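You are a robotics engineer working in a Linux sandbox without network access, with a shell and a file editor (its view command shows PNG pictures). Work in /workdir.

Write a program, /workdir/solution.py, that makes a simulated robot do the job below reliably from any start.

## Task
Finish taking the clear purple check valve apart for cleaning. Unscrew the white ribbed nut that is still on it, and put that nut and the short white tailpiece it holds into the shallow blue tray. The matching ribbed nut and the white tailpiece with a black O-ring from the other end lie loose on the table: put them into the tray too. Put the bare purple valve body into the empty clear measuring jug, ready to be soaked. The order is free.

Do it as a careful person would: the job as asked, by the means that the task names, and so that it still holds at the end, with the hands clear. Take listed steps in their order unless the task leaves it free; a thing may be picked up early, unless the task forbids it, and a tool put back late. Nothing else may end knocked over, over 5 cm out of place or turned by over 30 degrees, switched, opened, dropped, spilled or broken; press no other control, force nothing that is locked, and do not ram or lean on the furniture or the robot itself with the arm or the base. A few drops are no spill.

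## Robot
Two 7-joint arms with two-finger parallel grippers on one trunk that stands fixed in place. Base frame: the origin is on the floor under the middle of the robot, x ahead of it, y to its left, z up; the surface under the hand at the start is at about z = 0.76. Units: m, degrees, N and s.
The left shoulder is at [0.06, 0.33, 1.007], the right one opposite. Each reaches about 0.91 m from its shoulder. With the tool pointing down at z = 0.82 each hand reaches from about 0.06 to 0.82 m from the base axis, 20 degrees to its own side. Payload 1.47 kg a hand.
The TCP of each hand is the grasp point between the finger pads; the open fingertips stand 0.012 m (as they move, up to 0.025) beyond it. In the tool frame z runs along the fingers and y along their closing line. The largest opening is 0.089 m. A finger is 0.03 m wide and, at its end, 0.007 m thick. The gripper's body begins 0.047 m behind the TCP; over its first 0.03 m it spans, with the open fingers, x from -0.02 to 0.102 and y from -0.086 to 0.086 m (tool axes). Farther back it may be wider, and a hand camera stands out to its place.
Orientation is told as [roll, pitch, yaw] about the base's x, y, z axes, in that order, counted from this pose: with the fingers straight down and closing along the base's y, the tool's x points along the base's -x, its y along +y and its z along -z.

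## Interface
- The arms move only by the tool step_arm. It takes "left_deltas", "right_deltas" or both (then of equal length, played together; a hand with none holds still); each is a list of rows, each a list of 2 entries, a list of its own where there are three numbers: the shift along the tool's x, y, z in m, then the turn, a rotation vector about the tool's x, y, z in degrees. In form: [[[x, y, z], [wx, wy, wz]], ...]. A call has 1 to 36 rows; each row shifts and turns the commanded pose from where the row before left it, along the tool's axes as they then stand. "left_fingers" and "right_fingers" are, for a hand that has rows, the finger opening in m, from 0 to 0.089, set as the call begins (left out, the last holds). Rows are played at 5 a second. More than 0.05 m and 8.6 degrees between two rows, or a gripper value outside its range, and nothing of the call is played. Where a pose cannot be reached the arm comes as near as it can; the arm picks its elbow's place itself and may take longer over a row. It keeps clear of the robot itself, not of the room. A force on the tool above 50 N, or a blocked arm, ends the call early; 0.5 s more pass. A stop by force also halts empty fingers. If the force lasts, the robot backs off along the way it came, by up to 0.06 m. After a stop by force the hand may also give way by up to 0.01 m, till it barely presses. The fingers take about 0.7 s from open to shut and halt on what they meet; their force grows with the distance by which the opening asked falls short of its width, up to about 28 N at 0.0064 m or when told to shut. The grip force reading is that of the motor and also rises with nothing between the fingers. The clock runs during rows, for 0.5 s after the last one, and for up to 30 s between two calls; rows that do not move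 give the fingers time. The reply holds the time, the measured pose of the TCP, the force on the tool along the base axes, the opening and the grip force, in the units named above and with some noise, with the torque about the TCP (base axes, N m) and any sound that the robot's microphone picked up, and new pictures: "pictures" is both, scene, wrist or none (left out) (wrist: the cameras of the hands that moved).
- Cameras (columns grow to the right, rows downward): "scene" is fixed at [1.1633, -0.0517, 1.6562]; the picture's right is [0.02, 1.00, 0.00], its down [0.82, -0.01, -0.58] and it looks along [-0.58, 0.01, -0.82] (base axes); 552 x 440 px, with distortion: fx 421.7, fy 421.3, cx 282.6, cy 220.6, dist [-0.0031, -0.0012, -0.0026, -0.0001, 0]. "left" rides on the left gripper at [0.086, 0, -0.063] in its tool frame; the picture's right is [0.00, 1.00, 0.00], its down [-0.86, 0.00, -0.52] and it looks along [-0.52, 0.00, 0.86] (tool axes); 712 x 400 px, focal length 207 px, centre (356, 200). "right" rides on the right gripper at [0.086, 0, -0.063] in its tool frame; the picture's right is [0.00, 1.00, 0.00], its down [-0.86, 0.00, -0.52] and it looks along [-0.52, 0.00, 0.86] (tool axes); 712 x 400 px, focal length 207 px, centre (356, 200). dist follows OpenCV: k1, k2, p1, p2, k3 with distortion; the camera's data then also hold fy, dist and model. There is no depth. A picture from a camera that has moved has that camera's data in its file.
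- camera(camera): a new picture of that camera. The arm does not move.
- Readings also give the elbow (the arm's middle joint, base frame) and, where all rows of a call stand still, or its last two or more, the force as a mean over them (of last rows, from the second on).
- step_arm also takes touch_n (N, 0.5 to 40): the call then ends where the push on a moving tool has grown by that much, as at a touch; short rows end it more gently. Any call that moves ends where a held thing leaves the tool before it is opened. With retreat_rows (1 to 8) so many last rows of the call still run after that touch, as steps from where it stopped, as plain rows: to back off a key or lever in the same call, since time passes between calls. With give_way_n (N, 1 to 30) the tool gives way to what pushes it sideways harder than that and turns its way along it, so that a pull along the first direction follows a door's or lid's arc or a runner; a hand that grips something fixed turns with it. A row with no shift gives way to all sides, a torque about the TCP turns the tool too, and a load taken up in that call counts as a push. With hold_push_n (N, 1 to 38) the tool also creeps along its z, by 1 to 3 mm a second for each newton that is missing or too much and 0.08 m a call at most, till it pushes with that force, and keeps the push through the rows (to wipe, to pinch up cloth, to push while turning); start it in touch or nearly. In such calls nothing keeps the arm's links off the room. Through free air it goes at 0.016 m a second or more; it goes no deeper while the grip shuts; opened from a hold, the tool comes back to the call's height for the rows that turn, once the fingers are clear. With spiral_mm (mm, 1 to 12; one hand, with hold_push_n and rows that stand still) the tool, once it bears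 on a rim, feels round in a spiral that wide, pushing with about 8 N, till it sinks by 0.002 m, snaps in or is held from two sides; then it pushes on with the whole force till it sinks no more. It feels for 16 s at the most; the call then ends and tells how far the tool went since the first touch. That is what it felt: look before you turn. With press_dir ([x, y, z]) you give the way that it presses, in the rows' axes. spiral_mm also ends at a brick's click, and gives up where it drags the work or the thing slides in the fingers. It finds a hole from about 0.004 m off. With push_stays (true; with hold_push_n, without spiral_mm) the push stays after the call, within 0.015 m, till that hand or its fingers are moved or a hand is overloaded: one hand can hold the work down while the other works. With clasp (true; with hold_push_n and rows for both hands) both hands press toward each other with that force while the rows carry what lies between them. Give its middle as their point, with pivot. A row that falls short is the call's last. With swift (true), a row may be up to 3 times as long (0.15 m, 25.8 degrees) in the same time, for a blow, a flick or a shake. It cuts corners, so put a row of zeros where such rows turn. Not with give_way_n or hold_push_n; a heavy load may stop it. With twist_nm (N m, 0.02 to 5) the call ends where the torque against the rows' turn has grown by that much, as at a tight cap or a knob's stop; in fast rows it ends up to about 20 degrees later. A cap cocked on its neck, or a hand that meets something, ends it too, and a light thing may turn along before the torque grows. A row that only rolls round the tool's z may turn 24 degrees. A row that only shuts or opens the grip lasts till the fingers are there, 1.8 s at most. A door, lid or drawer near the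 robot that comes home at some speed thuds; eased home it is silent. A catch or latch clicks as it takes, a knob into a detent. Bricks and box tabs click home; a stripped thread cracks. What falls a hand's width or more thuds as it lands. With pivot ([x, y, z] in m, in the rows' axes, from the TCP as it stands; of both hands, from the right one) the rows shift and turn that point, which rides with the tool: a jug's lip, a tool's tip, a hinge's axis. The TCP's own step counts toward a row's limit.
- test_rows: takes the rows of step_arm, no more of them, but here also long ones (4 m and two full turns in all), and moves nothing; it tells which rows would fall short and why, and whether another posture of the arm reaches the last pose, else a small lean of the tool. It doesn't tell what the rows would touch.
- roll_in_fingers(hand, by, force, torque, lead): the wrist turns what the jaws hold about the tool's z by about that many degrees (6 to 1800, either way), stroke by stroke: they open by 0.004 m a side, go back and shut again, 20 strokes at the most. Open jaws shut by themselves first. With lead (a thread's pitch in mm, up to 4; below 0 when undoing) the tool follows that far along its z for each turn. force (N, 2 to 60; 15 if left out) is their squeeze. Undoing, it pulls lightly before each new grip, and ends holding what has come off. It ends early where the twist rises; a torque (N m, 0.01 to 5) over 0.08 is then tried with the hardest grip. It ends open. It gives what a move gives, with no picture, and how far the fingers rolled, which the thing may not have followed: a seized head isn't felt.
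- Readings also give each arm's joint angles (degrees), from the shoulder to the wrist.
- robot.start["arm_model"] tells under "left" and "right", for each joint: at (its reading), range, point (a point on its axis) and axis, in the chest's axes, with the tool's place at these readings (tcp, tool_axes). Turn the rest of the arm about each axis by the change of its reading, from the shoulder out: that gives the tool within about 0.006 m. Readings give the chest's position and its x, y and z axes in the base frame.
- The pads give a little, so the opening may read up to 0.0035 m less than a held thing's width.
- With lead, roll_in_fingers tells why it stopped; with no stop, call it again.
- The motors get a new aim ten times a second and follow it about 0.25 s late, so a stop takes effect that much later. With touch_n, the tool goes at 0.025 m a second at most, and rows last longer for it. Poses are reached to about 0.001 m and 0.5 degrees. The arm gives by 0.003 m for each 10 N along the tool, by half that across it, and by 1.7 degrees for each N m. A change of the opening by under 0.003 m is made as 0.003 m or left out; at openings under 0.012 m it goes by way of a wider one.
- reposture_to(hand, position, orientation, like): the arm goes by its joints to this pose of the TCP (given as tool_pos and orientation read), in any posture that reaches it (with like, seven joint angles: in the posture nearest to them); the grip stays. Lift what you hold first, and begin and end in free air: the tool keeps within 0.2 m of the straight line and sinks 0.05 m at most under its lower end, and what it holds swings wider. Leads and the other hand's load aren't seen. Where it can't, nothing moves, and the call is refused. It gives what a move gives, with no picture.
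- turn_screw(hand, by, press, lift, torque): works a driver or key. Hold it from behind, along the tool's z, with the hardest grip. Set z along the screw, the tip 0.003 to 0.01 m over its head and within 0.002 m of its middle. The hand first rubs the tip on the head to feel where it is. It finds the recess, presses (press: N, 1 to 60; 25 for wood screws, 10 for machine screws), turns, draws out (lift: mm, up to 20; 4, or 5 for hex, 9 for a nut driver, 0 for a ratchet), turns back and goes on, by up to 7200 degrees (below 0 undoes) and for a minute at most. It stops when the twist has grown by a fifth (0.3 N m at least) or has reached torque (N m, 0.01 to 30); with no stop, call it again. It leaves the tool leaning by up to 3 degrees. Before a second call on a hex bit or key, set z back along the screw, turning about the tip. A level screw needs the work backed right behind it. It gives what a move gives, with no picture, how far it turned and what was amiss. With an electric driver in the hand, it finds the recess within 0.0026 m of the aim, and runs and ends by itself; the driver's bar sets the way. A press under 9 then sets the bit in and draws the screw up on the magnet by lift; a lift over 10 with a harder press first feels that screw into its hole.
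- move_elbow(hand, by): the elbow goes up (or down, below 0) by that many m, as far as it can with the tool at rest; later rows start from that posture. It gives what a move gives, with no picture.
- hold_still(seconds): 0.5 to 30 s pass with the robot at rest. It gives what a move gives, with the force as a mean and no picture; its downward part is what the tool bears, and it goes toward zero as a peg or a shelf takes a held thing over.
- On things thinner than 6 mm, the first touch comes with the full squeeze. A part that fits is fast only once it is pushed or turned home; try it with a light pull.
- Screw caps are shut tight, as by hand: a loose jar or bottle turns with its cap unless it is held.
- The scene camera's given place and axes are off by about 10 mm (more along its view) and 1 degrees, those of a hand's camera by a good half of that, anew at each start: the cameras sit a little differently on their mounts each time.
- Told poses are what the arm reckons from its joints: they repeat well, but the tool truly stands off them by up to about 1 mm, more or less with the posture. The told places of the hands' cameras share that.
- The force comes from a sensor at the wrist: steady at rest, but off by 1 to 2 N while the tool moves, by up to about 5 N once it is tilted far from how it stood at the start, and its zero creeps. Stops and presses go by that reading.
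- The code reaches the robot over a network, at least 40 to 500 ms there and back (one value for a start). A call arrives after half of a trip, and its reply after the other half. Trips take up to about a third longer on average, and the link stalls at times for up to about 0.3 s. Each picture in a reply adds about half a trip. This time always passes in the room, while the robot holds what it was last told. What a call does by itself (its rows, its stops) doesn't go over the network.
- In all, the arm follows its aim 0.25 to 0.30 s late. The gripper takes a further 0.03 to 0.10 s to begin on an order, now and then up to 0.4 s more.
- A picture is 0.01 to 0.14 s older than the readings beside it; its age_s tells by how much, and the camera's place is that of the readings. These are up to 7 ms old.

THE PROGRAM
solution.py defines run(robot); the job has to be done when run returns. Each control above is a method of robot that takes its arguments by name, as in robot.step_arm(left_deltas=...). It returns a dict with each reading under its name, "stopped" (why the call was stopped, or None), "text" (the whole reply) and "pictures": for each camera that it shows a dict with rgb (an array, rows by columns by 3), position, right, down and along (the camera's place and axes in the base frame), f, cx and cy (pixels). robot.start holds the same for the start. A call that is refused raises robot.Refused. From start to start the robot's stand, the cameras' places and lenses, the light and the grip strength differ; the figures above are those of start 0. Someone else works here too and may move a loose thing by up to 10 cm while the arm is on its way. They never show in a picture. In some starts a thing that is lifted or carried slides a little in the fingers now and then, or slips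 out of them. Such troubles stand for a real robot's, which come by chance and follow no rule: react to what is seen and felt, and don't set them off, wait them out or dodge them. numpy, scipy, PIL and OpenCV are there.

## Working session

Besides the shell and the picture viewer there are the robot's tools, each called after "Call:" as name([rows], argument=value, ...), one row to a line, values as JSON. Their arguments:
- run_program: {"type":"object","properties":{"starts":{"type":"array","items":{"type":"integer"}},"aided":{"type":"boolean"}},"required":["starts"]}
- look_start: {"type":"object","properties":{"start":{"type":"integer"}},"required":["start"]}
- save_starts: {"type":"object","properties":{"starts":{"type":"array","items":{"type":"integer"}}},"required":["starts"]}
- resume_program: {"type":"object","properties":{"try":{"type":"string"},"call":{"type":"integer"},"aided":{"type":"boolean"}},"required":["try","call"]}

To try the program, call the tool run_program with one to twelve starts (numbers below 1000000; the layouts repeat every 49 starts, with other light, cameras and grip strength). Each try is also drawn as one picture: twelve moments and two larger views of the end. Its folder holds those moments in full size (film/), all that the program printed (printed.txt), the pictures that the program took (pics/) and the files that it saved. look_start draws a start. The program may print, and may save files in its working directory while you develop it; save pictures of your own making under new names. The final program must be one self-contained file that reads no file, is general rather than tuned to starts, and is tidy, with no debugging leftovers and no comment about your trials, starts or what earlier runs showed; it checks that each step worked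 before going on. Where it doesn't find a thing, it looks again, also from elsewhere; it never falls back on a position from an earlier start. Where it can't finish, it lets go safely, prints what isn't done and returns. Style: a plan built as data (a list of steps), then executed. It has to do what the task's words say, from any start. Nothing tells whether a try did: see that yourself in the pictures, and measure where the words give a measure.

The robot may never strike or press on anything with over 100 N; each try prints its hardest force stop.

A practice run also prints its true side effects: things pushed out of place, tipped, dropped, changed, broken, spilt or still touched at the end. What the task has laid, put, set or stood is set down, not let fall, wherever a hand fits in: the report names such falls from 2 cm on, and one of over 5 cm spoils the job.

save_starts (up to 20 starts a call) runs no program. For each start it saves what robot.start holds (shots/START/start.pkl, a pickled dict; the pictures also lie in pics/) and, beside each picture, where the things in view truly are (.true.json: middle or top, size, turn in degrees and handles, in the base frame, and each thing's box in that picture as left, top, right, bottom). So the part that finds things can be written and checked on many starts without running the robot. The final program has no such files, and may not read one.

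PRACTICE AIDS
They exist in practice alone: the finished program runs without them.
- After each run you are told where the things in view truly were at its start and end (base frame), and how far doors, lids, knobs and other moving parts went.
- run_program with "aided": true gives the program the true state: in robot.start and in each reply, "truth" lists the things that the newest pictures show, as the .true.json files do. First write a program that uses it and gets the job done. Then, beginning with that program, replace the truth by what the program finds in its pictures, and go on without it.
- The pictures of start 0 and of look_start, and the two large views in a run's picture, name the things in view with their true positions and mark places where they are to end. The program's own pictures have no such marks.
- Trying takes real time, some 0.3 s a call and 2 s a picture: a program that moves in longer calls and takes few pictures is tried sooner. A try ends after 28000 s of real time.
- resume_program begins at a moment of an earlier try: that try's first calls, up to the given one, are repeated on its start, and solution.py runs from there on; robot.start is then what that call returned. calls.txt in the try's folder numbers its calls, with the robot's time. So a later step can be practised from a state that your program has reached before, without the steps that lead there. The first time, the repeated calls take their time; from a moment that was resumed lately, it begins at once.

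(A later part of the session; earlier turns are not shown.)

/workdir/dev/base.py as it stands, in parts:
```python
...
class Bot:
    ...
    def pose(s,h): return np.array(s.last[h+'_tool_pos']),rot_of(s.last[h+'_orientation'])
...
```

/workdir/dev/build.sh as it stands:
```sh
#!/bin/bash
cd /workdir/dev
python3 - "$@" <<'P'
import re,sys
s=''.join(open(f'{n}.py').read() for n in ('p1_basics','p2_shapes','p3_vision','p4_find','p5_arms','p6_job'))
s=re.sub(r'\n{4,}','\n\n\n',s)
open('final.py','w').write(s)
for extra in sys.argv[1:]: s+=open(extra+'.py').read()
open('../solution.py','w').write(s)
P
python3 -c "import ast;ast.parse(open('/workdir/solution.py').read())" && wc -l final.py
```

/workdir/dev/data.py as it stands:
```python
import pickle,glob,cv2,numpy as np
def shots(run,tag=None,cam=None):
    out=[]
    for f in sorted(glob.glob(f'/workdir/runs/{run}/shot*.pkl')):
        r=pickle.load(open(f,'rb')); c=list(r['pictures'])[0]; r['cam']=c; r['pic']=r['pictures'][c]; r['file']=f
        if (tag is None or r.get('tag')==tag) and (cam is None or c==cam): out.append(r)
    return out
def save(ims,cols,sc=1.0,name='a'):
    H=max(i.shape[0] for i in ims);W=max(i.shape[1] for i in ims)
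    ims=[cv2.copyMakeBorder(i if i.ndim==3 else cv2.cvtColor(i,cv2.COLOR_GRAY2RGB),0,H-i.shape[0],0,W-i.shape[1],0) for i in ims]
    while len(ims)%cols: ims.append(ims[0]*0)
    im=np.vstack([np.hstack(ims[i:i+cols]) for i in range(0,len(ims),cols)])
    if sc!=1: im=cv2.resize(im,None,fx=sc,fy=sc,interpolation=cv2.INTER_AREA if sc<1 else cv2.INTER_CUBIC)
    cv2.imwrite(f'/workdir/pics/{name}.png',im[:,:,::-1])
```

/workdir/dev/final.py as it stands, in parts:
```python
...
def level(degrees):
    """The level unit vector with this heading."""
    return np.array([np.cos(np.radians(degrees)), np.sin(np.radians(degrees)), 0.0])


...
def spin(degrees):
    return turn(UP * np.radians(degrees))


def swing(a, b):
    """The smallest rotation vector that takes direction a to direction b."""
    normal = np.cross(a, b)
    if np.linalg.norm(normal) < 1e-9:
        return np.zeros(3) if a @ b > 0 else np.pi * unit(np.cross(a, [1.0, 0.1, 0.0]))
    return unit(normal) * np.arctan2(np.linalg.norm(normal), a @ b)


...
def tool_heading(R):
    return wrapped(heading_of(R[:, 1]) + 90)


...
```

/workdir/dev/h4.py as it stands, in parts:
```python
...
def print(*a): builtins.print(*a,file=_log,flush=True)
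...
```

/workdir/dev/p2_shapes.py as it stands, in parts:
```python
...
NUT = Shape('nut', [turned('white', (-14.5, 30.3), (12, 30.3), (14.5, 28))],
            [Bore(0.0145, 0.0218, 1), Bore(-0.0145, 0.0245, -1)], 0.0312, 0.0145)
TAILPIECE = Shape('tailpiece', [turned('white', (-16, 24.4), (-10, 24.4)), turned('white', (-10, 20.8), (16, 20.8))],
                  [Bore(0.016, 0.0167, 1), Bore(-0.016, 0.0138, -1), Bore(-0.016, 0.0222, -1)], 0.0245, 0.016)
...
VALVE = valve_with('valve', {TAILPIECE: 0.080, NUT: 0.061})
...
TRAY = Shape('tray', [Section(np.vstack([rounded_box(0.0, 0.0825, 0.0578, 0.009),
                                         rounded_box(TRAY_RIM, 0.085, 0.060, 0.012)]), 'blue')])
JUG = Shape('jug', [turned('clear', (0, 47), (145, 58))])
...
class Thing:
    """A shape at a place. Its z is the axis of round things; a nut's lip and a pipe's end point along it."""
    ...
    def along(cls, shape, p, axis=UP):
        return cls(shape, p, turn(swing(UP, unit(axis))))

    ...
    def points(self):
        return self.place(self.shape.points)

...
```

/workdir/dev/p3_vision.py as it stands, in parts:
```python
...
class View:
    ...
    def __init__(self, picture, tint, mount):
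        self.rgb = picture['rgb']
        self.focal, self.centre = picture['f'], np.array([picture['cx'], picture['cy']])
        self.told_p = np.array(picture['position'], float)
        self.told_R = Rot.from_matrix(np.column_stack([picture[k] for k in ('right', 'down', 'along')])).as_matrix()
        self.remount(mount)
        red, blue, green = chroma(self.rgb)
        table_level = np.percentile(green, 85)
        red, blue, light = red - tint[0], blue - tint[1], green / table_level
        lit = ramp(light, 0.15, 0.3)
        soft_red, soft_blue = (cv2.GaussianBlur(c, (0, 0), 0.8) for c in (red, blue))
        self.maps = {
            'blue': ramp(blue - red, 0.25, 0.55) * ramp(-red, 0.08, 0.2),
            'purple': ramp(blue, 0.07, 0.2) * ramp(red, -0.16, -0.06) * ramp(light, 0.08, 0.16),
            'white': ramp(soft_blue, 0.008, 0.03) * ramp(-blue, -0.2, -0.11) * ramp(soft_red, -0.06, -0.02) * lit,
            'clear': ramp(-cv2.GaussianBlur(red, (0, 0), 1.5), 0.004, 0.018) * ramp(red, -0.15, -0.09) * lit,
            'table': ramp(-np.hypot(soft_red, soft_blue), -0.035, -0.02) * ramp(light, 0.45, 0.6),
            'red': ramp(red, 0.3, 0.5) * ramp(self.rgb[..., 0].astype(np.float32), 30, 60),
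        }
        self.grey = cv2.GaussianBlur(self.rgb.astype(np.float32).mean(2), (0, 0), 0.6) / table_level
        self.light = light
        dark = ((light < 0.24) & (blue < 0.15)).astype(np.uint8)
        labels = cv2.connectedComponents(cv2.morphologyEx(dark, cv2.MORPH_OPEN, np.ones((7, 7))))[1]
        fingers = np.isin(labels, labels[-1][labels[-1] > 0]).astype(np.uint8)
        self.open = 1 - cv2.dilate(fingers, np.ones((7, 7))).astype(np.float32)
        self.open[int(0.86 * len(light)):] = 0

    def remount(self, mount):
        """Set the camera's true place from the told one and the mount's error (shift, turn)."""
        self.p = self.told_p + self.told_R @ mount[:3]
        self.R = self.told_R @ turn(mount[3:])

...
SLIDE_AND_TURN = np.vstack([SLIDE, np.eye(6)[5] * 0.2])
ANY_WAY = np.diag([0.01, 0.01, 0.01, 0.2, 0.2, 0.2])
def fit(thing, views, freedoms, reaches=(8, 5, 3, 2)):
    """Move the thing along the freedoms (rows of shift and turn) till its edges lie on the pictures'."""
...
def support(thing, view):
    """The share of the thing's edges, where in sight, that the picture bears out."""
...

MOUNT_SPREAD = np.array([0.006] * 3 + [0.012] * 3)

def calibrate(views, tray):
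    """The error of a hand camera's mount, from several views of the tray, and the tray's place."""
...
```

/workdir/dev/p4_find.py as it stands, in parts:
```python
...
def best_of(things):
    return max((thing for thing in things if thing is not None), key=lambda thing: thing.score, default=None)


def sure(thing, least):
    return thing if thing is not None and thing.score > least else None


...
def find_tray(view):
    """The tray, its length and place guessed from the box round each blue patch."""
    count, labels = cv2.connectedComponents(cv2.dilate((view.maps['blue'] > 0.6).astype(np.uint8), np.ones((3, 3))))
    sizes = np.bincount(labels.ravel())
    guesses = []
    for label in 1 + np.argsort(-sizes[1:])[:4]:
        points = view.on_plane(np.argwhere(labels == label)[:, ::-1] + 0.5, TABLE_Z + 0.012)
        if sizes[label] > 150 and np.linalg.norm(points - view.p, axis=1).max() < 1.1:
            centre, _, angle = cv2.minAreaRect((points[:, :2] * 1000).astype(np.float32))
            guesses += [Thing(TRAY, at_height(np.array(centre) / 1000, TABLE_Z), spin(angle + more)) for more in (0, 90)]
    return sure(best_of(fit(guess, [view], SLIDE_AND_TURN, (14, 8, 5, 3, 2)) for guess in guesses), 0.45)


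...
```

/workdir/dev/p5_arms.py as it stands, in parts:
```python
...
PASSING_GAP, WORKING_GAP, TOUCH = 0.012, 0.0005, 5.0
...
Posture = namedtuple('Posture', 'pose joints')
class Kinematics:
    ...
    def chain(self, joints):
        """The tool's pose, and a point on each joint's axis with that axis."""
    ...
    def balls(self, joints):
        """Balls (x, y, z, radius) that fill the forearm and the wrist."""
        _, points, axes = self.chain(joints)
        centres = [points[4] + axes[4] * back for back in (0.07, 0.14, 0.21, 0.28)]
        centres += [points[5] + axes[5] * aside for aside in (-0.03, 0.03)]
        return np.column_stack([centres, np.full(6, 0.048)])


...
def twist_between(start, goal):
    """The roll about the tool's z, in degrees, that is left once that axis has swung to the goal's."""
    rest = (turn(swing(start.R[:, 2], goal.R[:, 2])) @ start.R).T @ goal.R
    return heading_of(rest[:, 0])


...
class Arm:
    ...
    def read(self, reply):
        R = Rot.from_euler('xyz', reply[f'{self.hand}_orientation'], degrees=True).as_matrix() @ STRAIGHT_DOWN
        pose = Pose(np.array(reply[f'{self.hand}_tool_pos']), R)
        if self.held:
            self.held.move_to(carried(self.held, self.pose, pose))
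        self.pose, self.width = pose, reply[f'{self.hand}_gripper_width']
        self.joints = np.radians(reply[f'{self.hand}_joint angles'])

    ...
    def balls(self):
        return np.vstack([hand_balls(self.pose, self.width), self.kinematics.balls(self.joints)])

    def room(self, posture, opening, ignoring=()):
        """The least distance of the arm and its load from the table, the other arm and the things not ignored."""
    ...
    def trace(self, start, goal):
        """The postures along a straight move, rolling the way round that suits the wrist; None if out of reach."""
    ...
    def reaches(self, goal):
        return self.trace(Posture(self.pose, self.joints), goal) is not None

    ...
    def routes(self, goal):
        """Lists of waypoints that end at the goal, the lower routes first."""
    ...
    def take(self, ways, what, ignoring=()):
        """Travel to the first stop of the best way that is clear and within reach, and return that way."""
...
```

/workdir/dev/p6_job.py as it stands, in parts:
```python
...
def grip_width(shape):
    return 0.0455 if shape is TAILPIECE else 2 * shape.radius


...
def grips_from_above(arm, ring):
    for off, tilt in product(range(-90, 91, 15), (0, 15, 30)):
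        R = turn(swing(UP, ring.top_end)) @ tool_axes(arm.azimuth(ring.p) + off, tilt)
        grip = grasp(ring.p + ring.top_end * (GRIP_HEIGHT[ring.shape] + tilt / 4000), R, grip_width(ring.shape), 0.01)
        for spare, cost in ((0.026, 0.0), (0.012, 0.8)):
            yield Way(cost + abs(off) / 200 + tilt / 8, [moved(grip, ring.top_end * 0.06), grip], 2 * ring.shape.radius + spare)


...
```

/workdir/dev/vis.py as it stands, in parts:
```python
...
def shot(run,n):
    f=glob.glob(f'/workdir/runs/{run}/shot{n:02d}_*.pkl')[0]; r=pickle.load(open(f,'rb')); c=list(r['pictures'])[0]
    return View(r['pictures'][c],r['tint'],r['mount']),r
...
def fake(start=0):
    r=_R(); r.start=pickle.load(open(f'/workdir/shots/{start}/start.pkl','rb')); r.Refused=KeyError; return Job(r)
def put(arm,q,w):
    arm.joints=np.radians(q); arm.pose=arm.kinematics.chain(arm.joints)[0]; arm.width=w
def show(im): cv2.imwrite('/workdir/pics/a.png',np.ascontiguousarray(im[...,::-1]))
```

View /workdir/pics/a.png

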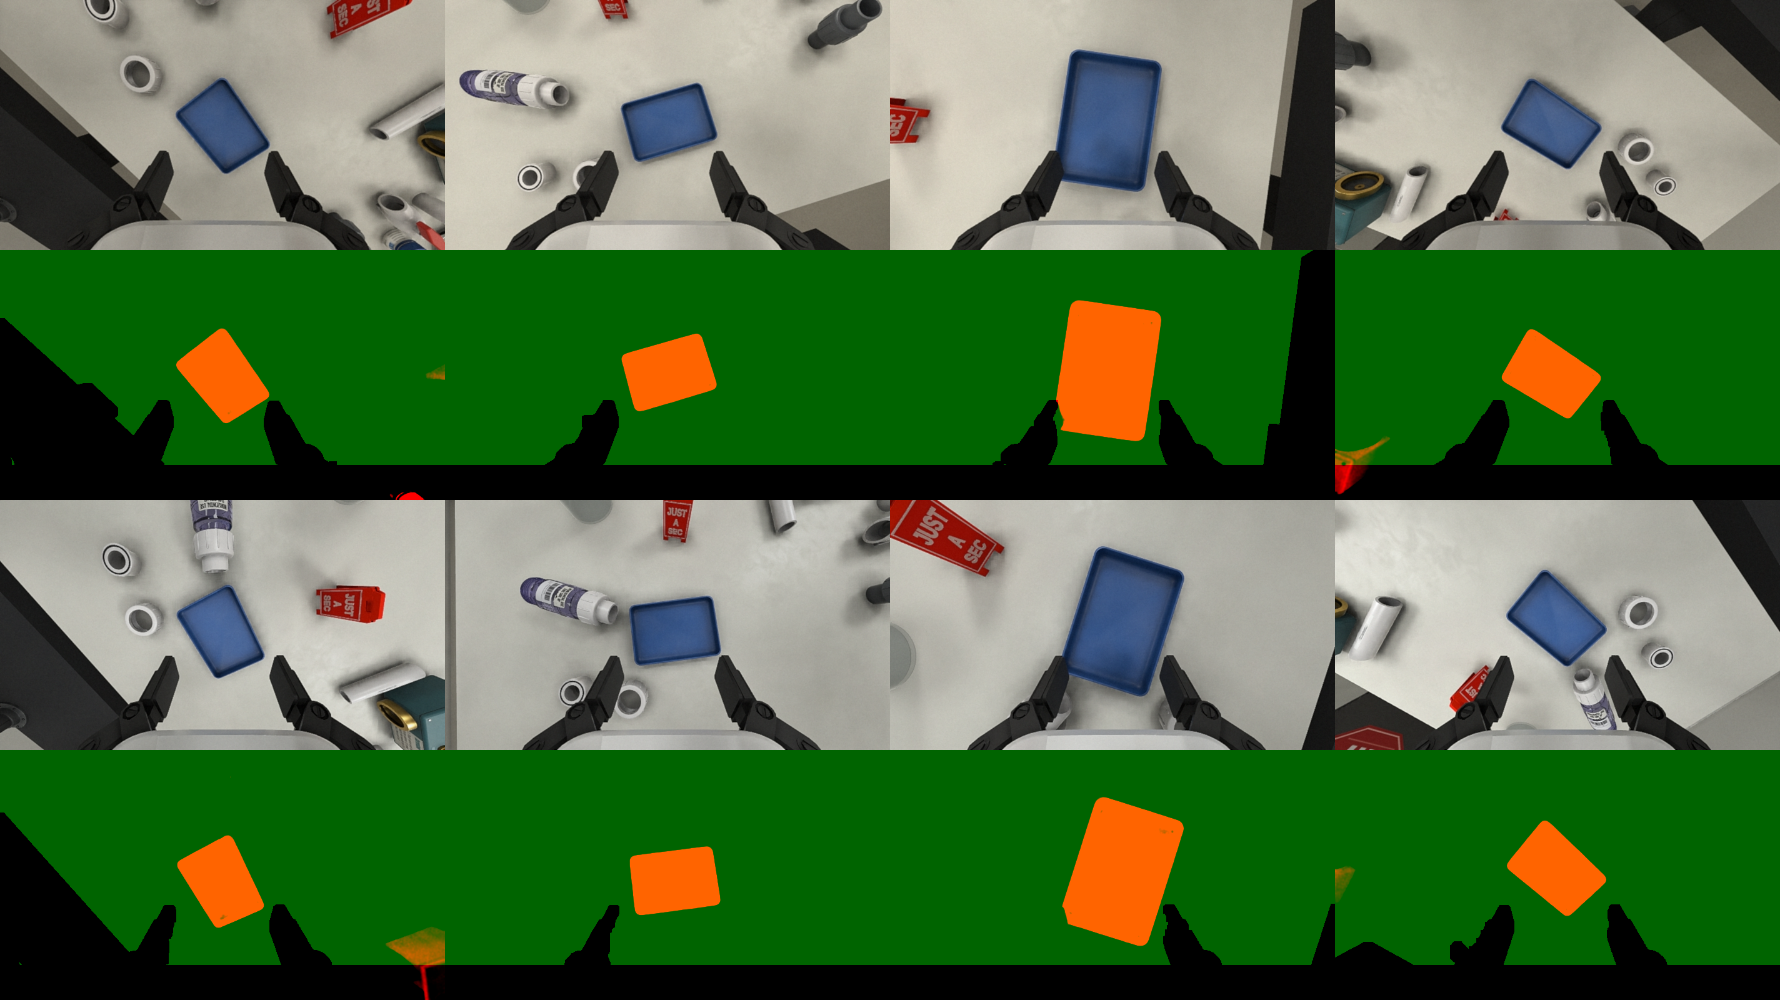

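```bash
cd /workdir/dev; python3 - <<'E'
def sub(f,a,b,n=1):
    s=open(f).read(); assert s.count(a)>=1,(f,a); assert n==0 or s.count(a)==n,(f,a,s.count(a)); open(f,'w').write(s.replace(a,b))
sub('p4_find.py',"    return sure(best_of(fit(guess, [view], SLIDE_AND_TURN, (14, 8, 5, 3, 2)) for guess in guesses), 0.45)","    return best_of(fit(guess, [view], SLIDE_AND_TURN, (14, 8, 5, 3, 2)) for guess in guesses)")
sub('p3_vision.py',"fingers = np.isin(labels, labels[-1][labels[-1] > 0]).astype(np.uint8)","foot = int(0.86 * len(light))\n        fingers = (np.isin(labels, labels[foot:]) & (labels > 0)).astype(np.uint8)")
sub('p3_vision.py',"self.open[int(0.86 * len(light)):] = 0","self.open[foot:] = 0")
E
./build.sh footer; cat > t14.py <<'E'
import sys
exec(open('vis.py').read())
ims=[]
for run,ns in (('013_start1',(7,8,9,10)),('013_start3',(2,3,4,5)),('013_start3',(7,8,9,10))):
    V=[shot(run,n)[0] for n in ns]
    print([round(find_tray(v).score,2) for v in V])
    for k in range(4):
        for v in V: v.remount(np.zeros(6))
        m,t=calibrate(V,find_tray(V[k])); print(m*1000,t.p,[round(support(t,v),2) for v in V])
    row=[cv2.resize((v.rgb*(0.5+0.5*v.open[...,None])+np.array([100,0,0])*(1-v.open[...,None])).astype(np.uint8),(445,250)) for v in V]; ims.append(np.hstack(row))
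show(np.vstack(ims))
E
python3 t14.py
```

```text
1476 final.py
[0.49, 0.45, 0.2, 0.41]
[  3.189   2.356 -15.807  12.429   1.116   1.118] [ 0.528 -0.172  0.76 ] [np.float64(0.99), np.float64(0.94), np.float64(0.95), np.float64(0.93)]
[  3.213   2.367 -15.817  12.476   1.012   1.011] [ 0.528 -0.172  0.76 ] [np.float64(0.99), np.float64(0.94), np.float64(0.95), np.float64(0.93)]
[  3.185   2.408 -15.803  12.625   1.106   1.309] [ 0.528 -0.172  0.76 ] [np.float64(0.99), np.float64(0.94), np.float64(0.95), np.float64(0.93)]
[  3.156   2.37  -15.819  12.5     1.189   1.383] [ 0.528 -0.172  0.76 ] [np.float64(0.99), np.float64(0.94), np.float64(0.95), np.float64(0.93)]
[0.44, 0.43, 0.39, 0.43]
[ -0.543  -3.353 -18.893   2.631  -6.215   1.33 ] [ 0.54  -0.049  0.76 ] [np.float64(0.96), np.float64(0.96), np.float64(0.96), np.float64(0.94)]
[ -0.546  -3.33  -18.896   2.72   -6.218   1.386] [ 0.54  -0.049  0.76 ] [np.float64(0.96), np.float64(0.96), np.float64(0.96), np.float64(0.94)]
[ -0.547  -3.315 -18.899   2.796  -6.207   1.241] [ 0.54  -0.049  0.76 ] [np.float64(0.96), np.float64(0.96), np.float64(0.96), np.float64(0.94)]
[ -0.537  -3.291 -18.897   2.887  -6.299   1.417] [ 0.54  -0.049  0.76 ] [np.float64(0.96), np.float64(0.96), np.float64(0.96), np.float64(0.94)]
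[0.45, 0.43, 0.18, 0.43]
[ -0.103  -3.68  -18.991   1.771  -7.967   3.233] [ 0.54  -0.049  0.76 ] [np.float64(0.97), np.float64(0.96), np.float64(0.93), np.float64(0.95)]
[ -0.109  -3.648 -18.989   1.915  -7.949   3.377] [ 0.54  -0.049  0.76 ] [np.float64(0.97), np.float64(0.96), np.float64(0.93), np.float64(0.95)]
[ -0.103  -3.69  -18.987   1.735  -7.958   3.235] [ 0.54  -0.049  0.76 ] [np.float64(0.97), np.float64(0.96), np.float64(0.93), np.float64(0.95)]
[ -0.105  -3.707 -18.99    1.658  -7.951   3.21 ] [ 0.54  -0.049  0.76 ] [np.float64(0.97), np.float64(0.96), np.float64(0.93), np.float64(0.95)]
```

```bash
cd /workdir/runs; grep -n -B12 -A3 "TROUBLE" 013_start2/log.txt | cut -c1-170 | head -40; grep -n -B3 -A8 "parking place')" 013_start0/log.txt | cut -c1-170 | head -40
```

```text
35-   #16 t37.0 r n9 [0.5175 -0.1838 0.8824] h55 t31 F [-0.4 -0.3 0.4] T [0.02 0.00 -0.01] w 0.0887 [45 -1 -31 140 52 25 -86]  
36-   take a viewpoint cost 1.00 room 85.2
37-   #17 pic 8 right
38-   #18 t40.0 r n9 [0.5364 -0.1449 0.9258] h120 t15 F [-0.2 0.0 0.0] T [0.01 -0.03 -0.01] w 0.0887 [44 15 -32 107 24 66 -118]  
39-   take a viewpoint cost 0.00 room 130.9
40-   #19 pic 9 right
41-      calibrate [-1.8 -2.0 -6.3 -9.6 -4.0 -0.9] tray [0.540 -0.151 0.760] tilt 0 s=0.93 ERR [0.1 -0.6 0.0] (0)
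42-STEP every nut that is off the valve lies in the tray t=40.0 cpu=3
43-   #20 t42.4 r n7 [0.4152 -0.0861 0.8768] h73 t31 F [0.1 -0.8 0.5] T [0.08 0.04 0.04] w 0.0887 [55 -10 -24 150 49 22 -86]  
44-   take a viewpoint cost 0.00 room 78.9
45-   #21 pic 10 right
46-   look_for_ring nut [0.421 -0.051 0.774] tilt 0 s=1.00 ERR [0.6 -0.6 0.5] (0)
47:TROUBLE Trouble('the right arm has no clear way to the nut')
48-STEP every nut that is off the valve lies in the tray t=42.4 cpu=6
49-   #22 t46.3 r n1 [0.4086 -0.0896 0.8761] h73 t31 F [-0.6 -0.7 0.9] T [0.02 -0.01 -0.02] w 0.0887 [54 -11 -24 152 48 22 -86]  
50-   take a viewpoint cost 0.00 room 78.9
51-   #23 pic 11 right
52-   look_for_ring nut [0.421 -0.051 0.774] tilt 0 s=1.00 ERR [0.8 -0.7 0.5] (0)
53:TROUBLE Trouble('the right arm has no clear way to the nut')
54-STEP every nut that is off the valve lies in the tray t=46.3 cpu=9
55-   #24 t50.3 r n1 [0.4087 -0.0897 0.8760] h72 t31 F [-0.2 -0.3 0.6] T [0.01 0.02 -0.01] w 0.0887 [54 -11 -24 152 48 22 -85]  
56-   take a viewpoint cost 0.00 room 78.9
57-   #25 pic 12 right
58-   look_for_ring nut [0.421 -0.051 0.774] tilt 0 s=1.00 ERR [0.6 -0.8 0.5] (0)
59:TROUBLE Trouble('the right arm has no clear way to the nut')
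60-STEP every nut that is off the valve lies in the tray t=50.3 cpu=12
61-   #26 t54.2 r n1 [0.4089 -0.0897 0.8760] h72 t31 F [-0.4 -0.2 0.6] T [-0.01 -0.01 -0.01] w 0.0887 [54 -11 -24 152 48 22 -85]  
62-   take a viewpoint cost 0.00 room 78.9
63-   #27 pic 13 right
64-   look_for_ring nut [0.421 -0.051 0.774] tilt 0 s=1.00 ERR [0.6 -0.7 0.5] (0)
65:TROUBLE Trouble('the right arm has no clear way to the nut')
66-STEP every nut that is off the valve lies in the tray t=54.2 cpu=15
67-   #28 t58.1 r n1 [0.4089 -0.0897 0.8760] h73 t31 F [-0.3 -0.3 0.9] T [-0.02 0.01 0.00] w 0.0887 [54 -11 -23 152 47 22 -85]  
68-   take a viewpoint cost 0.00 room 78.9
69-   #29 pic 14 right
70-   look_for_ring nut [0.421 -0.050 0.774] tilt 0 s=1.00 ERR [0.7 -0.5 0.5] (0)
71:TROUBLE Trouble('the right arm has no clear way to the nut')
72-STEP every nut that is off the valve lies in the tray t=58.1 cpu=18
73-   #30 t62.0 r n1 [0.4083 -0.0889 0.8770] h73 t31 F [0.0 -0.4 1.0] T [-0.02 0.04 0.00] w 0.0887 [54 -11 -24 152 48 22 -85]  
74-   take a viewpoint cost 0.00 room 78.9
205-   #113 t213.9 l n1 [0.5008 0.0663 0.8153] h-89 t90 F [4.4 -1.5 4.7] T [0.69 0.04 -0.66] w 0.074 [-61 86 66 125 28 32 -134]  
206-   #114 t215.2 l n3 [0.5003 0.1211 0.8154] h-89 t90 F [4.0 -1.4 4.4] T [0.63 0.03 -0.61] w 0.074 [-68 82 64 125 26 40 -132]  
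207-STEP every nut that is off the valve lies in the tray t=215.2 cpu=12
208:TROUBLE Trouble('the left arm has no clear way to its parking place')
209-   #115 t216.2 r n1 [0.3593 0.0810 0.8371] h127 t1 F [-0.6 -0.1 0.6] T [0.01 -0.11 0.00] w 0.0888 [7 25 49 118 -24 47 -56]  
210-   #116 t217.6 r n3 [0.3592 0.0808 0.8922] h127 t1 F [-0.3 0.1 0.6] T [-0.05 -0.06 0.00] w 0.0888 [4 19 54 115 -18 54 -60]  
211-   #117 t218.6 l n1 [0.5003 0.1210 0.8155] h-89 t90 F [4.1 -1.3 4.4] T [0.64 0.03 -0.61] w 0.088 [-68 82 64 125 26 40 -132]  
212-   #118 t219.9 l n3 [0.4987 0.1758 0.8151] h-89 t90 F [4.2 -1.9 5.6] T [0.76 0.04 -0.64] w 0.088 [-73 79 62 124 24 48 -131]  
213-STEP every nut that is off the valve lies in the tray t=219.9 cpu=12
214-   #119 t221.4 l n4 [0.4102 0.2775 0.8152] h-89 t90 F [4.1 -0.8 4.8] T [0.70 0.04 -0.61] w 0.088 [-93 70 57 132 18 62 -134]  
215-   #120 t224.5 l n12 [0.3005 0.3998 1.1002] h-60 t0 F [0.3 0.2 0.0] T [-0.02 0.03 0.00] w 0.088 [-145 54 152 130 -22 100 -46]  
216-   take its parking place cost 0.00 room 160.1
```

```bash
cd /workdir/dev; cat >> vis.py <<'E'
def why(arm,ways,ignoring=(),n=12):
    start=Posture(arm.pose,arm.joints); gap=min(PASSING_GAP,arm.room(start,arm.width)-0.003); print('gap',gap)
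    rated=[(w,arm.room(Posture(w.stops[-1],None),w.opening,ignoring)) for w in ways]
    print(len(rated),'ways; best room',max(r for w,r in rated),'ok',sum(r>WORKING_GAP for w,r in rated))
    rated=[(w.cost+200*max(0,0.006-r),w,r) for w,r in rated if r>WORKING_GAP]
    for c,w,r in sorted(rated,key=lambda x:x[0])[:n]:
        f=w.stops[0]; s=f'{c:.2f} h{tool_heading(f.R):.0f} room {r*1000:.1f} first {arm.room(Posture(f,None),w.opening)*1000:.1f} reach {arm.reaches(f)}'
        for route in arm.routes(f):
            st=start; m=9
            for g in route:
                leg=arm.trace(st,g)
                if leg is None: m=None; break
                m=min([m]+[arm.room(p,w.opening) for p in leg]); st=leg[-1]
            s+=f' | {m if m is None else round(m*1000,1)}'
        print(s)
E
cat > t15.py <<'E'
exec(open('vis.py').read())
j=fake(2); b=j.bench
put(j.right,[55,-10,-24,150,49,22,-86],0.089); put(j.left,[-24,-44,5,131,3,93,-80],0.089)
print(j.right.pose.p,j.left.pose.p)
b.tray=Thing(TRAY,[0.54,-0.15,0.76],spin(90)); b.jug=Thing.along(JUG,[0.85,0,0.76]); b.valve=Thing.along(VALVE,[0.624,0.05,0.791],level(-114))
nut=Thing.along(NUT,[0.42,-0.05,0.7745]); b.rings=[nut,Thing.along(TAILPIECE,[0.45,0.05,0.776])]
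why(j.right,list(grips_from_above(j.right,nut)),[nut])
E
python3 t15.py; head -10 ../runs/013_start2/log.txt
```

```text
[ 0.416 -0.083  0.881] [0.299 0.399 1.102]
gap 0.012
78 ways; best room 0.015593756179115573 ok 78
0.00 h38 room 14.0 first 48.0 reach True | 33.5 | 32.2 | 35.1 | 48.0 | 48.0 | 48.0 | 48.0
0.07 h23 room 14.0 first 48.0 reach True | 33.6 | 32.2 | 35.1 | 48.0 | 48.0 | 48.0 | 48.0
0.07 h53 room 11.0 first 48.0 reach True | 33.5 | 32.3 | 35.1 | 48.0 | 48.0 | 48.0 | 48.0
0.15 h8 room 14.0 first 48.0 reach True | 33.7 | 32.3 | 35.1 | 48.0 | 48.0 | 48.0 | 48.0
0.15 h68 room 7.5 first 48.0 reach True | 33.5 | 32.3 | 35.1 | 48.0 | 48.0 | 48.0 | 48.0
0.23 h-7 room 14.0 first 48.0 reach True | 33.7 | 32.3 | 35.1 | 48.0 | 48.0 | 48.0 | 48.0
0.23 h83 room 8.7 first 48.0 reach True | 33.4 | 32.2 | 35.1 | 48.0 | 48.0 | 48.0 | 48.0
0.30 h-22 room 14.0 first 48.0 reach True | 33.7 | 32.3 | 35.1 | 48.0 | 48.0 | 48.0 | 48.0
0.30 h98 room 7.2 first 48.0 reach True | 33.3 | 32.1 | 35.1 | 48.0 | 48.0 | 48.0 | 48.0
0.38 h-37 room 14.0 first 48.0 reach True | 33.8 | 32.3 | 35.1 | 48.0 | 48.0 | 48.0 | 48.0
0.38 h113 room 14.0 first 48.0 reach True | 33.3 | 32.0 | 35.1 | 48.0 | 48.0 | 48.0 | 48.0
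0.45 h-52 room 14.0 first 48.0 reach True | 33.8 | 32.3 | 35.1 | 48.0 | 48.0 | 48.0 | 48.0
STEP the tray, the jug, the valve and its loose parts are found t=0 cpu=0
   #1 pic 1 left
   see_all 
        tray [0.547 -0.145 0.760] tilt 0 s=1.00 ERR [7.2 5.3 0.0] (0)
        jug [0.855 0.007 0.760] tilt 0 s=0.91 ERR [4.9 6.8 0.0] (0)
        valve [0.628 0.055 0.791] tilt 90 s=0.72 ERR [4.4 4.6 0.0] (90)
        tailpiece [0.456 0.053 0.776] tilt 0 s=0.99 ERR [5.7 2.7 0.0] (0)
        nut [0.427 -0.047 0.774] tilt 0 s=0.89 ERR [7.2 3.4 0.5] (0)
        signs ['[0.75 -0.17]']
STEP the left camera is calibrated t=0 cpu=2
```

```bash
cd /workdir/dev; cat >> t15.py <<'E'
arm=j.right
arm.follow=lambda *a,**k:None
ways=list(grips_from_above(arm,nut))
print(len(ways),len([way for way in ways if arm.room(Posture(way.stops[-1], None), grip_width(NUT), [nut]) > 0]))
for w in ways[::6]: print(tool_heading(w.stops[-1].R),arm.room(Posture(w.stops[-1], None), grip_width(NUT), [nut]))
w=arm.take(ways,'x',[nut]); print(w.cost)
E
python3 t15.py | tail -16
```

```text
0.38 h113 room 14.0 first 48.0 reach True | 33.3 | 32.0 | 35.1 | 48.0 | 48.0 | 48.0 | 48.0
0.45 h-52 room 14.0 first 48.0 reach True | 33.8 | 32.3 | 35.1 | 48.0 | 48.0 | 48.0 | 48.0
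78 78
-52.14654270424043 0.006500000000000009
-37.1465427042404 0.006500000000000009
-22.146542704240403 0.006500000000000009
-7.146542704240403 0.006500000000000009
7.853457295759597 0.006500000000000009
22.85345729575957 0.006500000000000009
37.8534572957596 0.006500000000000009
52.85345729575957 0.006500000000000009
67.8534572957596 0.006500000000000009
82.8534572957596 0.006500000000000009
97.8534572957596 0.006500000000000009
112.8534572957596 0.006500000000000009
127.8534572957596 0.006500000000000009Traceback (most recent call last):
  File "/workdir/dev/t15.py", line 13, in <module>
    w=arm.take(ways,'x',[nut]); print(w.cost)
  File "<string>", line 852, in take
Trouble: the right arm has no clear way to x
```

```bash
cd /workdir/dev; cat > t16.py <<'E'
exec(open('t15.py').read().split('why(')[0])
arm=j.right
w=sorted(grips_from_above(arm,nut),key=lambda w:w.cost)[0]
leg=arm.trace(Posture(arm.pose,arm.joints),w.stops[0]); print(np.degrees(leg[-1].joints))
l2=arm.trace(leg[-1],w.stops[1]); print(l2 and [(np.degrees(p.joints),arm.room(p,w.opening,[nut])) for p in l2])
print(twist_between(leg[-1].pose,w.stops[1]), swing(leg[-1].pose.R[:,2],w.stops[1].R[:,2]))
print(twist_between(arm.pose,w.stops[0]),[ (tool_heading(p.pose.R),p.pose.R[:,2]) for p in leg])
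E
python3 t16.py
```

```text
[ 0.416 -0.083  0.881] [0.299 0.399 1.102]
[ 50.423   7.627 -12.686 129.577   2.445  43.004  -1.806]
[(array([ 50.194,  11.324, -12.355, 130.779,   3.887,  38.222,  -2.846]), 0.020472533397229847), (array([ 49.792,  15.422, -11.743, 131.462,   5.61 ,  33.556,  -4.082]), -0.008355201750664357)]
8.631165665216316e-15 [0. 0. 0.]
35.31797172522023 [(67.80881712076359, array([ 0.134,  0.422, -0.896])), (62.11433439371942, array([ 0.109,  0.342, -0.933])), (56.11389943404686, array([ 0.082,  0.259, -0.962])), (49.97057483186566, array([ 0.055,  0.174, -0.983])), (43.84142979284016, array([ 0.028,  0.087, -0.996])), (37.8534572957596, array([-0., -0., -1.]))]
```

```bash
cd /workdir/dev; cat >> t16.py <<'E'
k=arm.kinematics
print(k.balls(l2[-1].joints)); t,P,A=k.chain(l2[-1].joints); print(P,A,t.p)
k=j.left.kinematics; t,P,A=k.chain(j.left.joints); print(P,A,t.p,k.balls(j.left.joints))
E
python3 t16.py | tail -44
```

```text
[ 0.416 -0.083  0.881] [0.299 0.399 1.102]
[ 50.423   7.627 -12.686 129.577   2.445  43.004  -1.806]
[(array([ 50.194,  11.324, -12.355, 130.779,   3.887,  38.222,  -2.846]), 0.020472533397229847), (array([ 49.792,  15.422, -11.743, 131.462,   5.61 ,  33.556,  -4.082]), -0.008355201750664357)]
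8.631165665216316e-15 [0. 0. 0.]
35.31797172522023 [(67.80881712076359, array([ 0.134,  0.422, -0.896])), (62.11433439371942, array([ 0.109,  0.342, -0.933])), (56.11389943404686, array([ 0.082,  0.259, -0.962])), (49.97057483186566, array([ 0.055,  0.174, -0.983])), (43.84142979284016, array([ 0.028,  0.087, -0.996])), (37.8534572957596, array([-0., -0., -1.]))]
[[ 0.389 -0.071  0.975  0.048]
 [ 0.421 -0.049  0.916  0.048]
 [ 0.453 -0.028  0.858  0.048]
 [ 0.486 -0.006  0.8    0.048]
 [ 0.374 -0.117  1.033  0.048]
 [ 0.34  -0.067  1.033  0.048]]
[[ 0.06  -0.33   1.007]
 [ 0.06  -0.33   1.007]
 [ 0.11  -0.27   1.289]
 [ 0.15  -0.24   1.276]
 [ 0.357 -0.092  1.033]
 [ 0.357 -0.092  1.033]
 [ 0.42  -0.05   0.936]] [[ 0.     0.     1.   ]
 [-0.764  0.646  0.   ]
 [ 0.172  0.203  0.964]
 [-0.621  0.782 -0.054]
 [ 0.459  0.307 -0.833]
 [-0.556  0.831 -0.   ]
 [ 0.    -0.    -1.   ]] [ 0.42  -0.05   0.786]
[[ 0.06   0.33   1.007]
 [ 0.06   0.33   1.007]
 [-0.126  0.247  1.218]
 [-0.09   0.258  1.254]
 [ 0.229  0.371  1.349]
 [ 0.229  0.371  1.349]
 [ 0.3    0.398  1.251]] [[ 0.     0.    -1.   ]
 [-0.407  0.914  0.   ]
 [ 0.635  0.282 -0.719]
 [-0.348  0.936  0.061]
 [-0.937 -0.345 -0.05 ]
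 [-0.346  0.938  0.008]
 [ 0.005 -0.007  1.   ]] [0.299 0.399 1.102] [[ 0.164  0.347  1.345  0.048]
 [ 0.098  0.323  1.342  0.048]
 [ 0.032  0.298  1.338  0.048]
 [-0.033  0.274  1.335  0.048]
 [ 0.24   0.343  1.348  0.048]
 [ 0.219  0.399  1.349  0.048]]
```

```bash
cd /workdir/dev; python3 - <<'E'
def sub(f,a,b,n=1):
    s=open(f).read(); assert s.count(a)>=1,(f,a); assert n==0 or s.count(a)==n,(f,a,s.count(a)); open(f,'w').write(s.replace(a,b))
sub('p5_arms.py',"        centres = [points[4] + axes[4] * back for back in (0.07, 0.14, 0.21, 0.28)]","        to_elbow = axes[4] * np.sign(axes[4] @ (points[3] - points[4]))\n        centres = [points[4] + to_elbow * back for back in (0.07, 0.14, 0.21, 0.28)]")
sub('p4_find.py',"    return best_of(fit(guess, [view], SLIDE_AND_TURN, (14, 8, 5, 3, 2)) for guess in guesses)",
"""    tray = best_of(fit(guess, [view], SLIDE_AND_TURN, (14, 8, 5, 3, 2)) for guess in guesses)
    if tray:  # an uncalibrated camera shows it a little too large or too small
        tray.score = fit(tray, [view], ANY_WAY[[0, 1, 2, 5]]).score
    return tray""")
sub('p3_vision.py',"MOUNT_SPREAD = np.array([0.006] * 3 + [0.012] * 3)","MOUNT_SPREAD = np.array([0.006, 0.006, 0.01, 0.012, 0.012, 0.012])")
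E
./build.sh footer; python3 t14.py | grep -v "np.f"; grep -n "STEP\|TROUBLE\|moved\|see_load\|look_for\|refit\|reach_for\|tilt" ../runs/013_start4/log.txt | cut -c1-150 | sed -n 45,150p
```

```text
1480 final.py
[0.99, 0.94, 0.95, 0.93]
[0.96, 0.96, 0.4, 0.94]
[0.97, 0.96, 0.93, 0.95]
135:      moved outlet union nut [0.599, 0.044, 0.791] -> [0.501, 0.099, 0.924] 0
137:   see_load valve [0.500 0.100 0.863] tilt 0 s=0.77 ERR [0.3 1.5 0.5] (0) sup 0.30
144:STEP the valve is held while its nut is on it t=136.9 cpu=8
147:      moved clear check valve [0.5, 0.099, 0.863] -> [0.5, 0.099, 0.823] 0
148:      moved outlet tailpiece [0.501, 0.099, 0.943] -> [0.5, 0.099, 0.903] 180
149:      moved outlet union nut [0.501, 0.099, 0.924] -> [0.5, 0.099, 0.885] 0
151:      refit valve [0.500 0.100 0.824] tilt 0 s=0.61 ERR [0.3 1.4 0.5] (0) by [-0.2 1.2 0.0]
154:STEP the nut is unscrewed and laid in the tray t=143.7 cpu=8
163:   reach_for_nut valve [0.500 0.096 0.824] tilt 1 s=0.60 ERR [0.2 -2.9 -0.3] (0) | nut [0.500 0.097 0.885] tilt 1 s=0.00 ERR [0.3 -2.1 -0.3] (0)
190:TROUBLE Trouble('the right arm has no clear way to a place in the tray')
198:STEP every nut that is off the valve lies in the tray t=252.4 cpu=21
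204:      moved outlet tailpiece [0.5, 0.099, 0.903] -> [0.504, 0.098, 0.903] 180
205:      moved outlet union nut [0.5, 0.099, 0.885] -> [0.503, 0.098, 0.901] 5
207:TROUBLE Trouble('the nut is no longer where it was')
208:STEP the tray, the jug, the valve and its loose parts are found t=264.5 cpu=21
213:        tray [0.539 -0.102 0.760] tilt 0 s=0.90 ERR [-0.3 -2.3 0.0] (0)
214:        jug [0.864 0.061 0.760] tilt 0 s=0.82 ERR [13.8 10.6 0.0] (0)
215:        valve body with its tailpiece [0.500 0.096 0.823] tilt 1 s=0.60 ERR [-0.5 -4.0 0.4] (0)
216:        nut [0.518 -0.078 0.779] tilt 0 s=1.00 ERR [-1.3 -2.6 0.5] (0)
217:        tailpiece [0.512 -0.156 0.780] tilt 0 s=0.99 ERR [-0.3 -2.9 0.0] (0)
222:      refit tray [0.539 -0.102 0.760] tilt 0 s=0.91 ERR [-0.2 -2.3 0.0] (0) by [0.1 0.1 0.0]
223:      refit nut [0.518 -0.078 0.779] tilt 0 s=1.00 ERR [-1.2 -2.5 0.5] (0) by [0.0 -0.0 0.0]
224:      refit tailpiece [0.512 -0.156 0.780] tilt 0 s=0.99 ERR [-0.1 -2.7 0.0] (0) by [0.1 0.0 0.0]
226:        tray [0.539 -0.102 0.760] tilt 0 s=0.91 ERR [-0.2 -2.3 0.0] (0)
227:        nut [0.518 -0.078 0.779] tilt 0 s=1.00 ERR [-1.2 -2.5 0.5] (0)
228:        tailpiece [0.512 -0.156 0.780] tilt 0 s=0.99 ERR [-0.1 -2.7 0.0] (0)
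233:        tray [0.539 -0.102 0.760] tilt 0 s=0.91 ERR [-0.2 -2.3 0.0] (0)
234:        jug [0.864 0.061 0.760] tilt 0 s=0.82 ERR [13.8 10.6 0.0] (0)
235:        valve with its nut loose [0.499 0.099 0.824] tilt 0 s=0.65 ERR [-2.2 -1.5 0.5] (0)
236:        nut [0.518 -0.078 0.779] tilt 0 s=1.00 ERR [-1.2 -2.5 0.5] (0)
237:        tailpiece [0.512 -0.156 0.780] tilt 0 s=0.99 ERR [-0.1 -2.7 0.0] (0)
239:STEP the valve is held while its nut is on it t=273.2 cpu=24
245:      refit valve with its nut loose [0.501 0.102 0.824] tilt 0 s=0.52 ERR [-0.2 1.5 0.5] (0) by [1.9 3.0 0.0]
249:STEP the nut is unscrewed and laid in the tray t=289.5 cpu=24
258:   reach_for_nut valve with its nut loose [0.502 0.096 0.825] tilt 1 s=0.61 ERR [0.9 -3.5 0.8] (0) | nut [0.503 0.097 0.898] tilt 1 s=0.00 ERR [0.
268:      moved outlet union nut [0.503, 0.099, 0.901] -> [0.561, -0.126, 0.832] 1
270:   see_load nut [0.562 -0.126 0.825] tilt 0 s=0.00 ERR [1.0 -0.2 -7.1] (1) sup 0.09
271:      refit tray [0.538 -0.102 0.760] tilt 0 s=0.87 ERR [-1.2 -2.0 0.0] (0) by [-1.0 0.3 0.0]
278:      moved outlet union nut [0.561, -0.126, 0.832] -> [0.518, -0.138, 0.88] 31
280:      refit tray [0.539 -0.102 0.760] tilt 0 s=1.00 ERR [-0.2 -1.7 0.0] (0) by [1.0 0.3 0.0]
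281:      refit nut [0.518 -0.077 0.779] tilt 0 s=0.91 ERR [-1.3 -2.0 0.5] (0) by [-0.2 -0.0 0.0]
282:      refit tailpiece [0.512 -0.155 0.780] tilt 0 s=0.00 ERR [-0.1 -2.1 0.0] (0) by [0.0 0.0 0.0]
284:        tray [0.539 -0.102 0.760] tilt 0 s=1.00 ERR [-0.2 -1.7 0.0] (0)
285:        nut [0.519 -0.134 0.875] tilt 31 s=0.00 ERR [1.1 4.2 -5.0] (31)
286:        nut [0.518 -0.077 0.779] tilt 0 s=0.91 ERR [-1.3 -2.0 0.5] (0)
289:      moved outlet union nut [0.518, -0.138, 0.88] -> [0.559, -0.127, 0.832] 1
291:   see_load nut [0.560 -0.128 0.825] tilt 0 s=0.00 ERR [1.3 -1.1 -7.1] (1) sup 0.05
292:      refit tray [0.538 -0.102 0.760] tilt 0 s=0.87 ERR [-1.1 -2.1 0.0] (0) by [-0.9 -0.4 0.0]
299:      moved outlet union nut [0.559, -0.127, 0.832] -> [0.516, -0.141, 0.881] 35
301:      refit tray [0.539 -0.102 0.760] tilt 0 s=1.00 ERR [-0.2 -1.7 0.0] (0) by [0.9 0.4 0.0]
302:      refit nut [0.518 -0.077 0.779] tilt 0 s=1.00 ERR [-1.3 -2.0 0.5] (0) by [0.0 0.1 0.0]
304:        tray [0.539 -0.102 0.760] tilt 0 s=1.00 ERR [-0.2 -1.7 0.0] (0)
305:        nut [0.520 -0.133 0.875] tilt 31 s=0.00 ERR [4.2 7.6 -5.9] (35)
306:        nut [0.518 -0.077 0.779] tilt 0 s=1.00 ERR [-1.3 -2.0 0.5] (0)
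309:      moved outlet union nut [0.516, -0.141, 0.881] -> [0.556, -0.126, 0.835] 4
311:   see_load nut [0.560 -0.128 0.825] tilt 1 s=0.00 ERR [3.8 -1.7 -10.1] (4) sup 0.04
312:      refit tray [0.538 -0.102 0.760] tilt 0 s=0.88 ERR [-1.2 -2.1 0.0] (0) by [-0.9 -0.5 0.0]
319:      moved outlet union nut [0.556, -0.126, 0.835] -> [0.516, -0.141, 0.881] 34
321:      refit tray [0.539 -0.102 0.760] tilt 0 s=1.00 ERR [-0.0 -1.8 0.0] (0) by [1.2 0.3 0.0]
322:      refit nut [0.518 -0.077 0.779] tilt 0 s=1.00 ERR [-1.1 -2.1 0.5] (0) by [-0.0 0.0 0.0]
324:        tray [0.539 -0.102 0.760] tilt 0 s=1.00 ERR [-0.0 -1.8 0.0] (0)
325:        nut [0.519 -0.134 0.875] tilt 31 s=0.00 ERR [3.2 7.4 -5.8] (34)
326:        nut [0.518 -0.077 0.779] tilt 0 s=1.00 ERR [-1.1 -2.1 0.5] (0)
327:TROUBLE Trouble('the nut does not come to rest in the tray')
331:      moved outlet union nut [0.516, -0.141, 0.881] -> [0.641, 0.095, 0.824] 3
333:   see_load nut [0.641 0.099 0.814] tilt 0 s=0.00 ERR [-0.4 3.5 -10.0] (3) sup 0.00
343:STEP the tray, the jug, the valve and its loose parts are found t=384.2 cpu=26
346:TROUBLE Trouble('the right arm has no clear way to a viewpoint')
347:STEP the tray, the jug, the valve and its loose parts are found t=387.6 cpu=27
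348:TROUBLE Trouble('the right arm has no clear way to a viewpoint')
349:STEP the tray, the jug, the valve and its loose parts are found t=387.6 cpu=27
350:TROUBLE Trouble('the right arm has no clear way to a viewpoint')
351:STEP the tray, the jug, the valve and its loose parts are found t=387.6 cpu=27
352:TROUBLE Trouble('the right arm has no clear way to a viewpoint')
353:STEP the tray, the jug, the valve and its loose parts are found t=387.6 cpu=28
354:TROUBLE Trouble('the right arm has no clear way to a viewpoint')
355:STEP the tray, the jug, the valve and its loose parts are found t=387.6 cpu=28
356:TROUBLE Trouble('the right arm has no clear way to a viewpoint')
357:STEP the tray, the jug, the valve and its loose parts are found t=387.6 cpu=29
358:TROUBLE Trouble('the right arm has no clear way to a viewpoint')
359:STEP the tray, the jug, the valve and its loose parts are found t=387.6 cpu=29
360:TROUBLE Trouble('the right arm has no clear way to a viewpoint')
361:STEP the tray, the jug, the valve and its loose parts are found t=387.6 cpu=29
362:TROUBLE Trouble('the right arm has no clear way to a viewpoint')
363:STEP the tray, the jug, the valve and its loose parts are found t=387.6 cpu=30
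364:TROUBLE Trouble('the right arm has no clear way to a viewpoint')
365:STEP every nut that is off the valve lies in the tray t=387.6 cpu=30
368:      moved outlet union nut [0.641, 0.095, 0.824] -> [0.64, 0.094, 0.774] 0
370:   look_for_ring nut [0.641 0.092 0.774] tilt 0 s=1.00 ERR [0.6 -2.0 0.5] (0)
374:      refit nut [0.640 0.092 0.774] tilt 0 s=0.69 ERR [0.5 -1.8 0.5] (0) by [-0.2 0.2 0.0]
380:      moved outlet union nut [0.64, 0.094, 0.774] -> [0.561, -0.126, 0.827] 0
382:   see_load nut [0.561 -0.127 0.827] tilt 0 s=0.78 ERR [-0.3 -1.1 -0.2] (0) sup 0.78
383:      refit tray [0.538 -0.102 0.760] tilt 0 s=0.88 ERR [-0.7 -2.3 0.0] (0) by [-0.7 -0.5 0.0]
390:      moved outlet union nut [0.561, -0.126, 0.827] -> [0.522, -0.132, 0.873] 30
392:      refit tray [0.539 -0.102 0.760] tilt 0 s=0.98 ERR [-0.0 -2.1 0.0] (0) by [0.7 0.2 0.0]
393:      refit nut [0.518 -0.077 0.779] tilt 0 s=1.00 ERR [-1.1 -2.5 0.5] (0) by [0.1 -0.1 0.0]
395:        tray [0.539 -0.102 0.760] tilt 0 s=0.98 ERR [-0.0 -2.1 0.0] (0)
396:        nut [0.523 -0.133 0.873] tilt 31 s=0.78 ERR [0.6 -0.9 -0.2] (30)
397:        nut [0.518 -0.077 0.779] tilt 0 s=1.00 ERR [-1.1 -2.5 0.5] (0)
400:      moved outlet union nut [0.522, -0.132, 0.873] -> [0.561, -0.126, 0.826] 0
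402:   see_load nut [0.560 -0.128 0.826] tilt 0 s=0.78 ERR [-1.0 -2.0 -0.0] (0) sup 0.78
403:      refit tray [0.538 -0.102 0.760] tilt 0 s=0.88 ERR [-0.9 -2.2 0.0] (0) by [-0.8 -0.1 0.0]
410:      moved outlet union nut [0.561, -0.126, 0.826] -> [0.522, -0.132, 0.872] 31
412:      refit tray [0.539 -0.102 0.760] tilt 0 s=0.98 ERR [-0.1 -2.2 0.0] (0) by [0.7 0.0 0.0]
413:      refit nut [0.518 -0.077 0.779] tilt 0 s=1.00 ERR [-1.0 -2.4 0.5] (0) by [0.1 0.1 0.0]
415:        tray [0.539 -0.102 0.760] tilt 0 s=0.98 ERR [-0.1 -2.2 0.0] (0)
```

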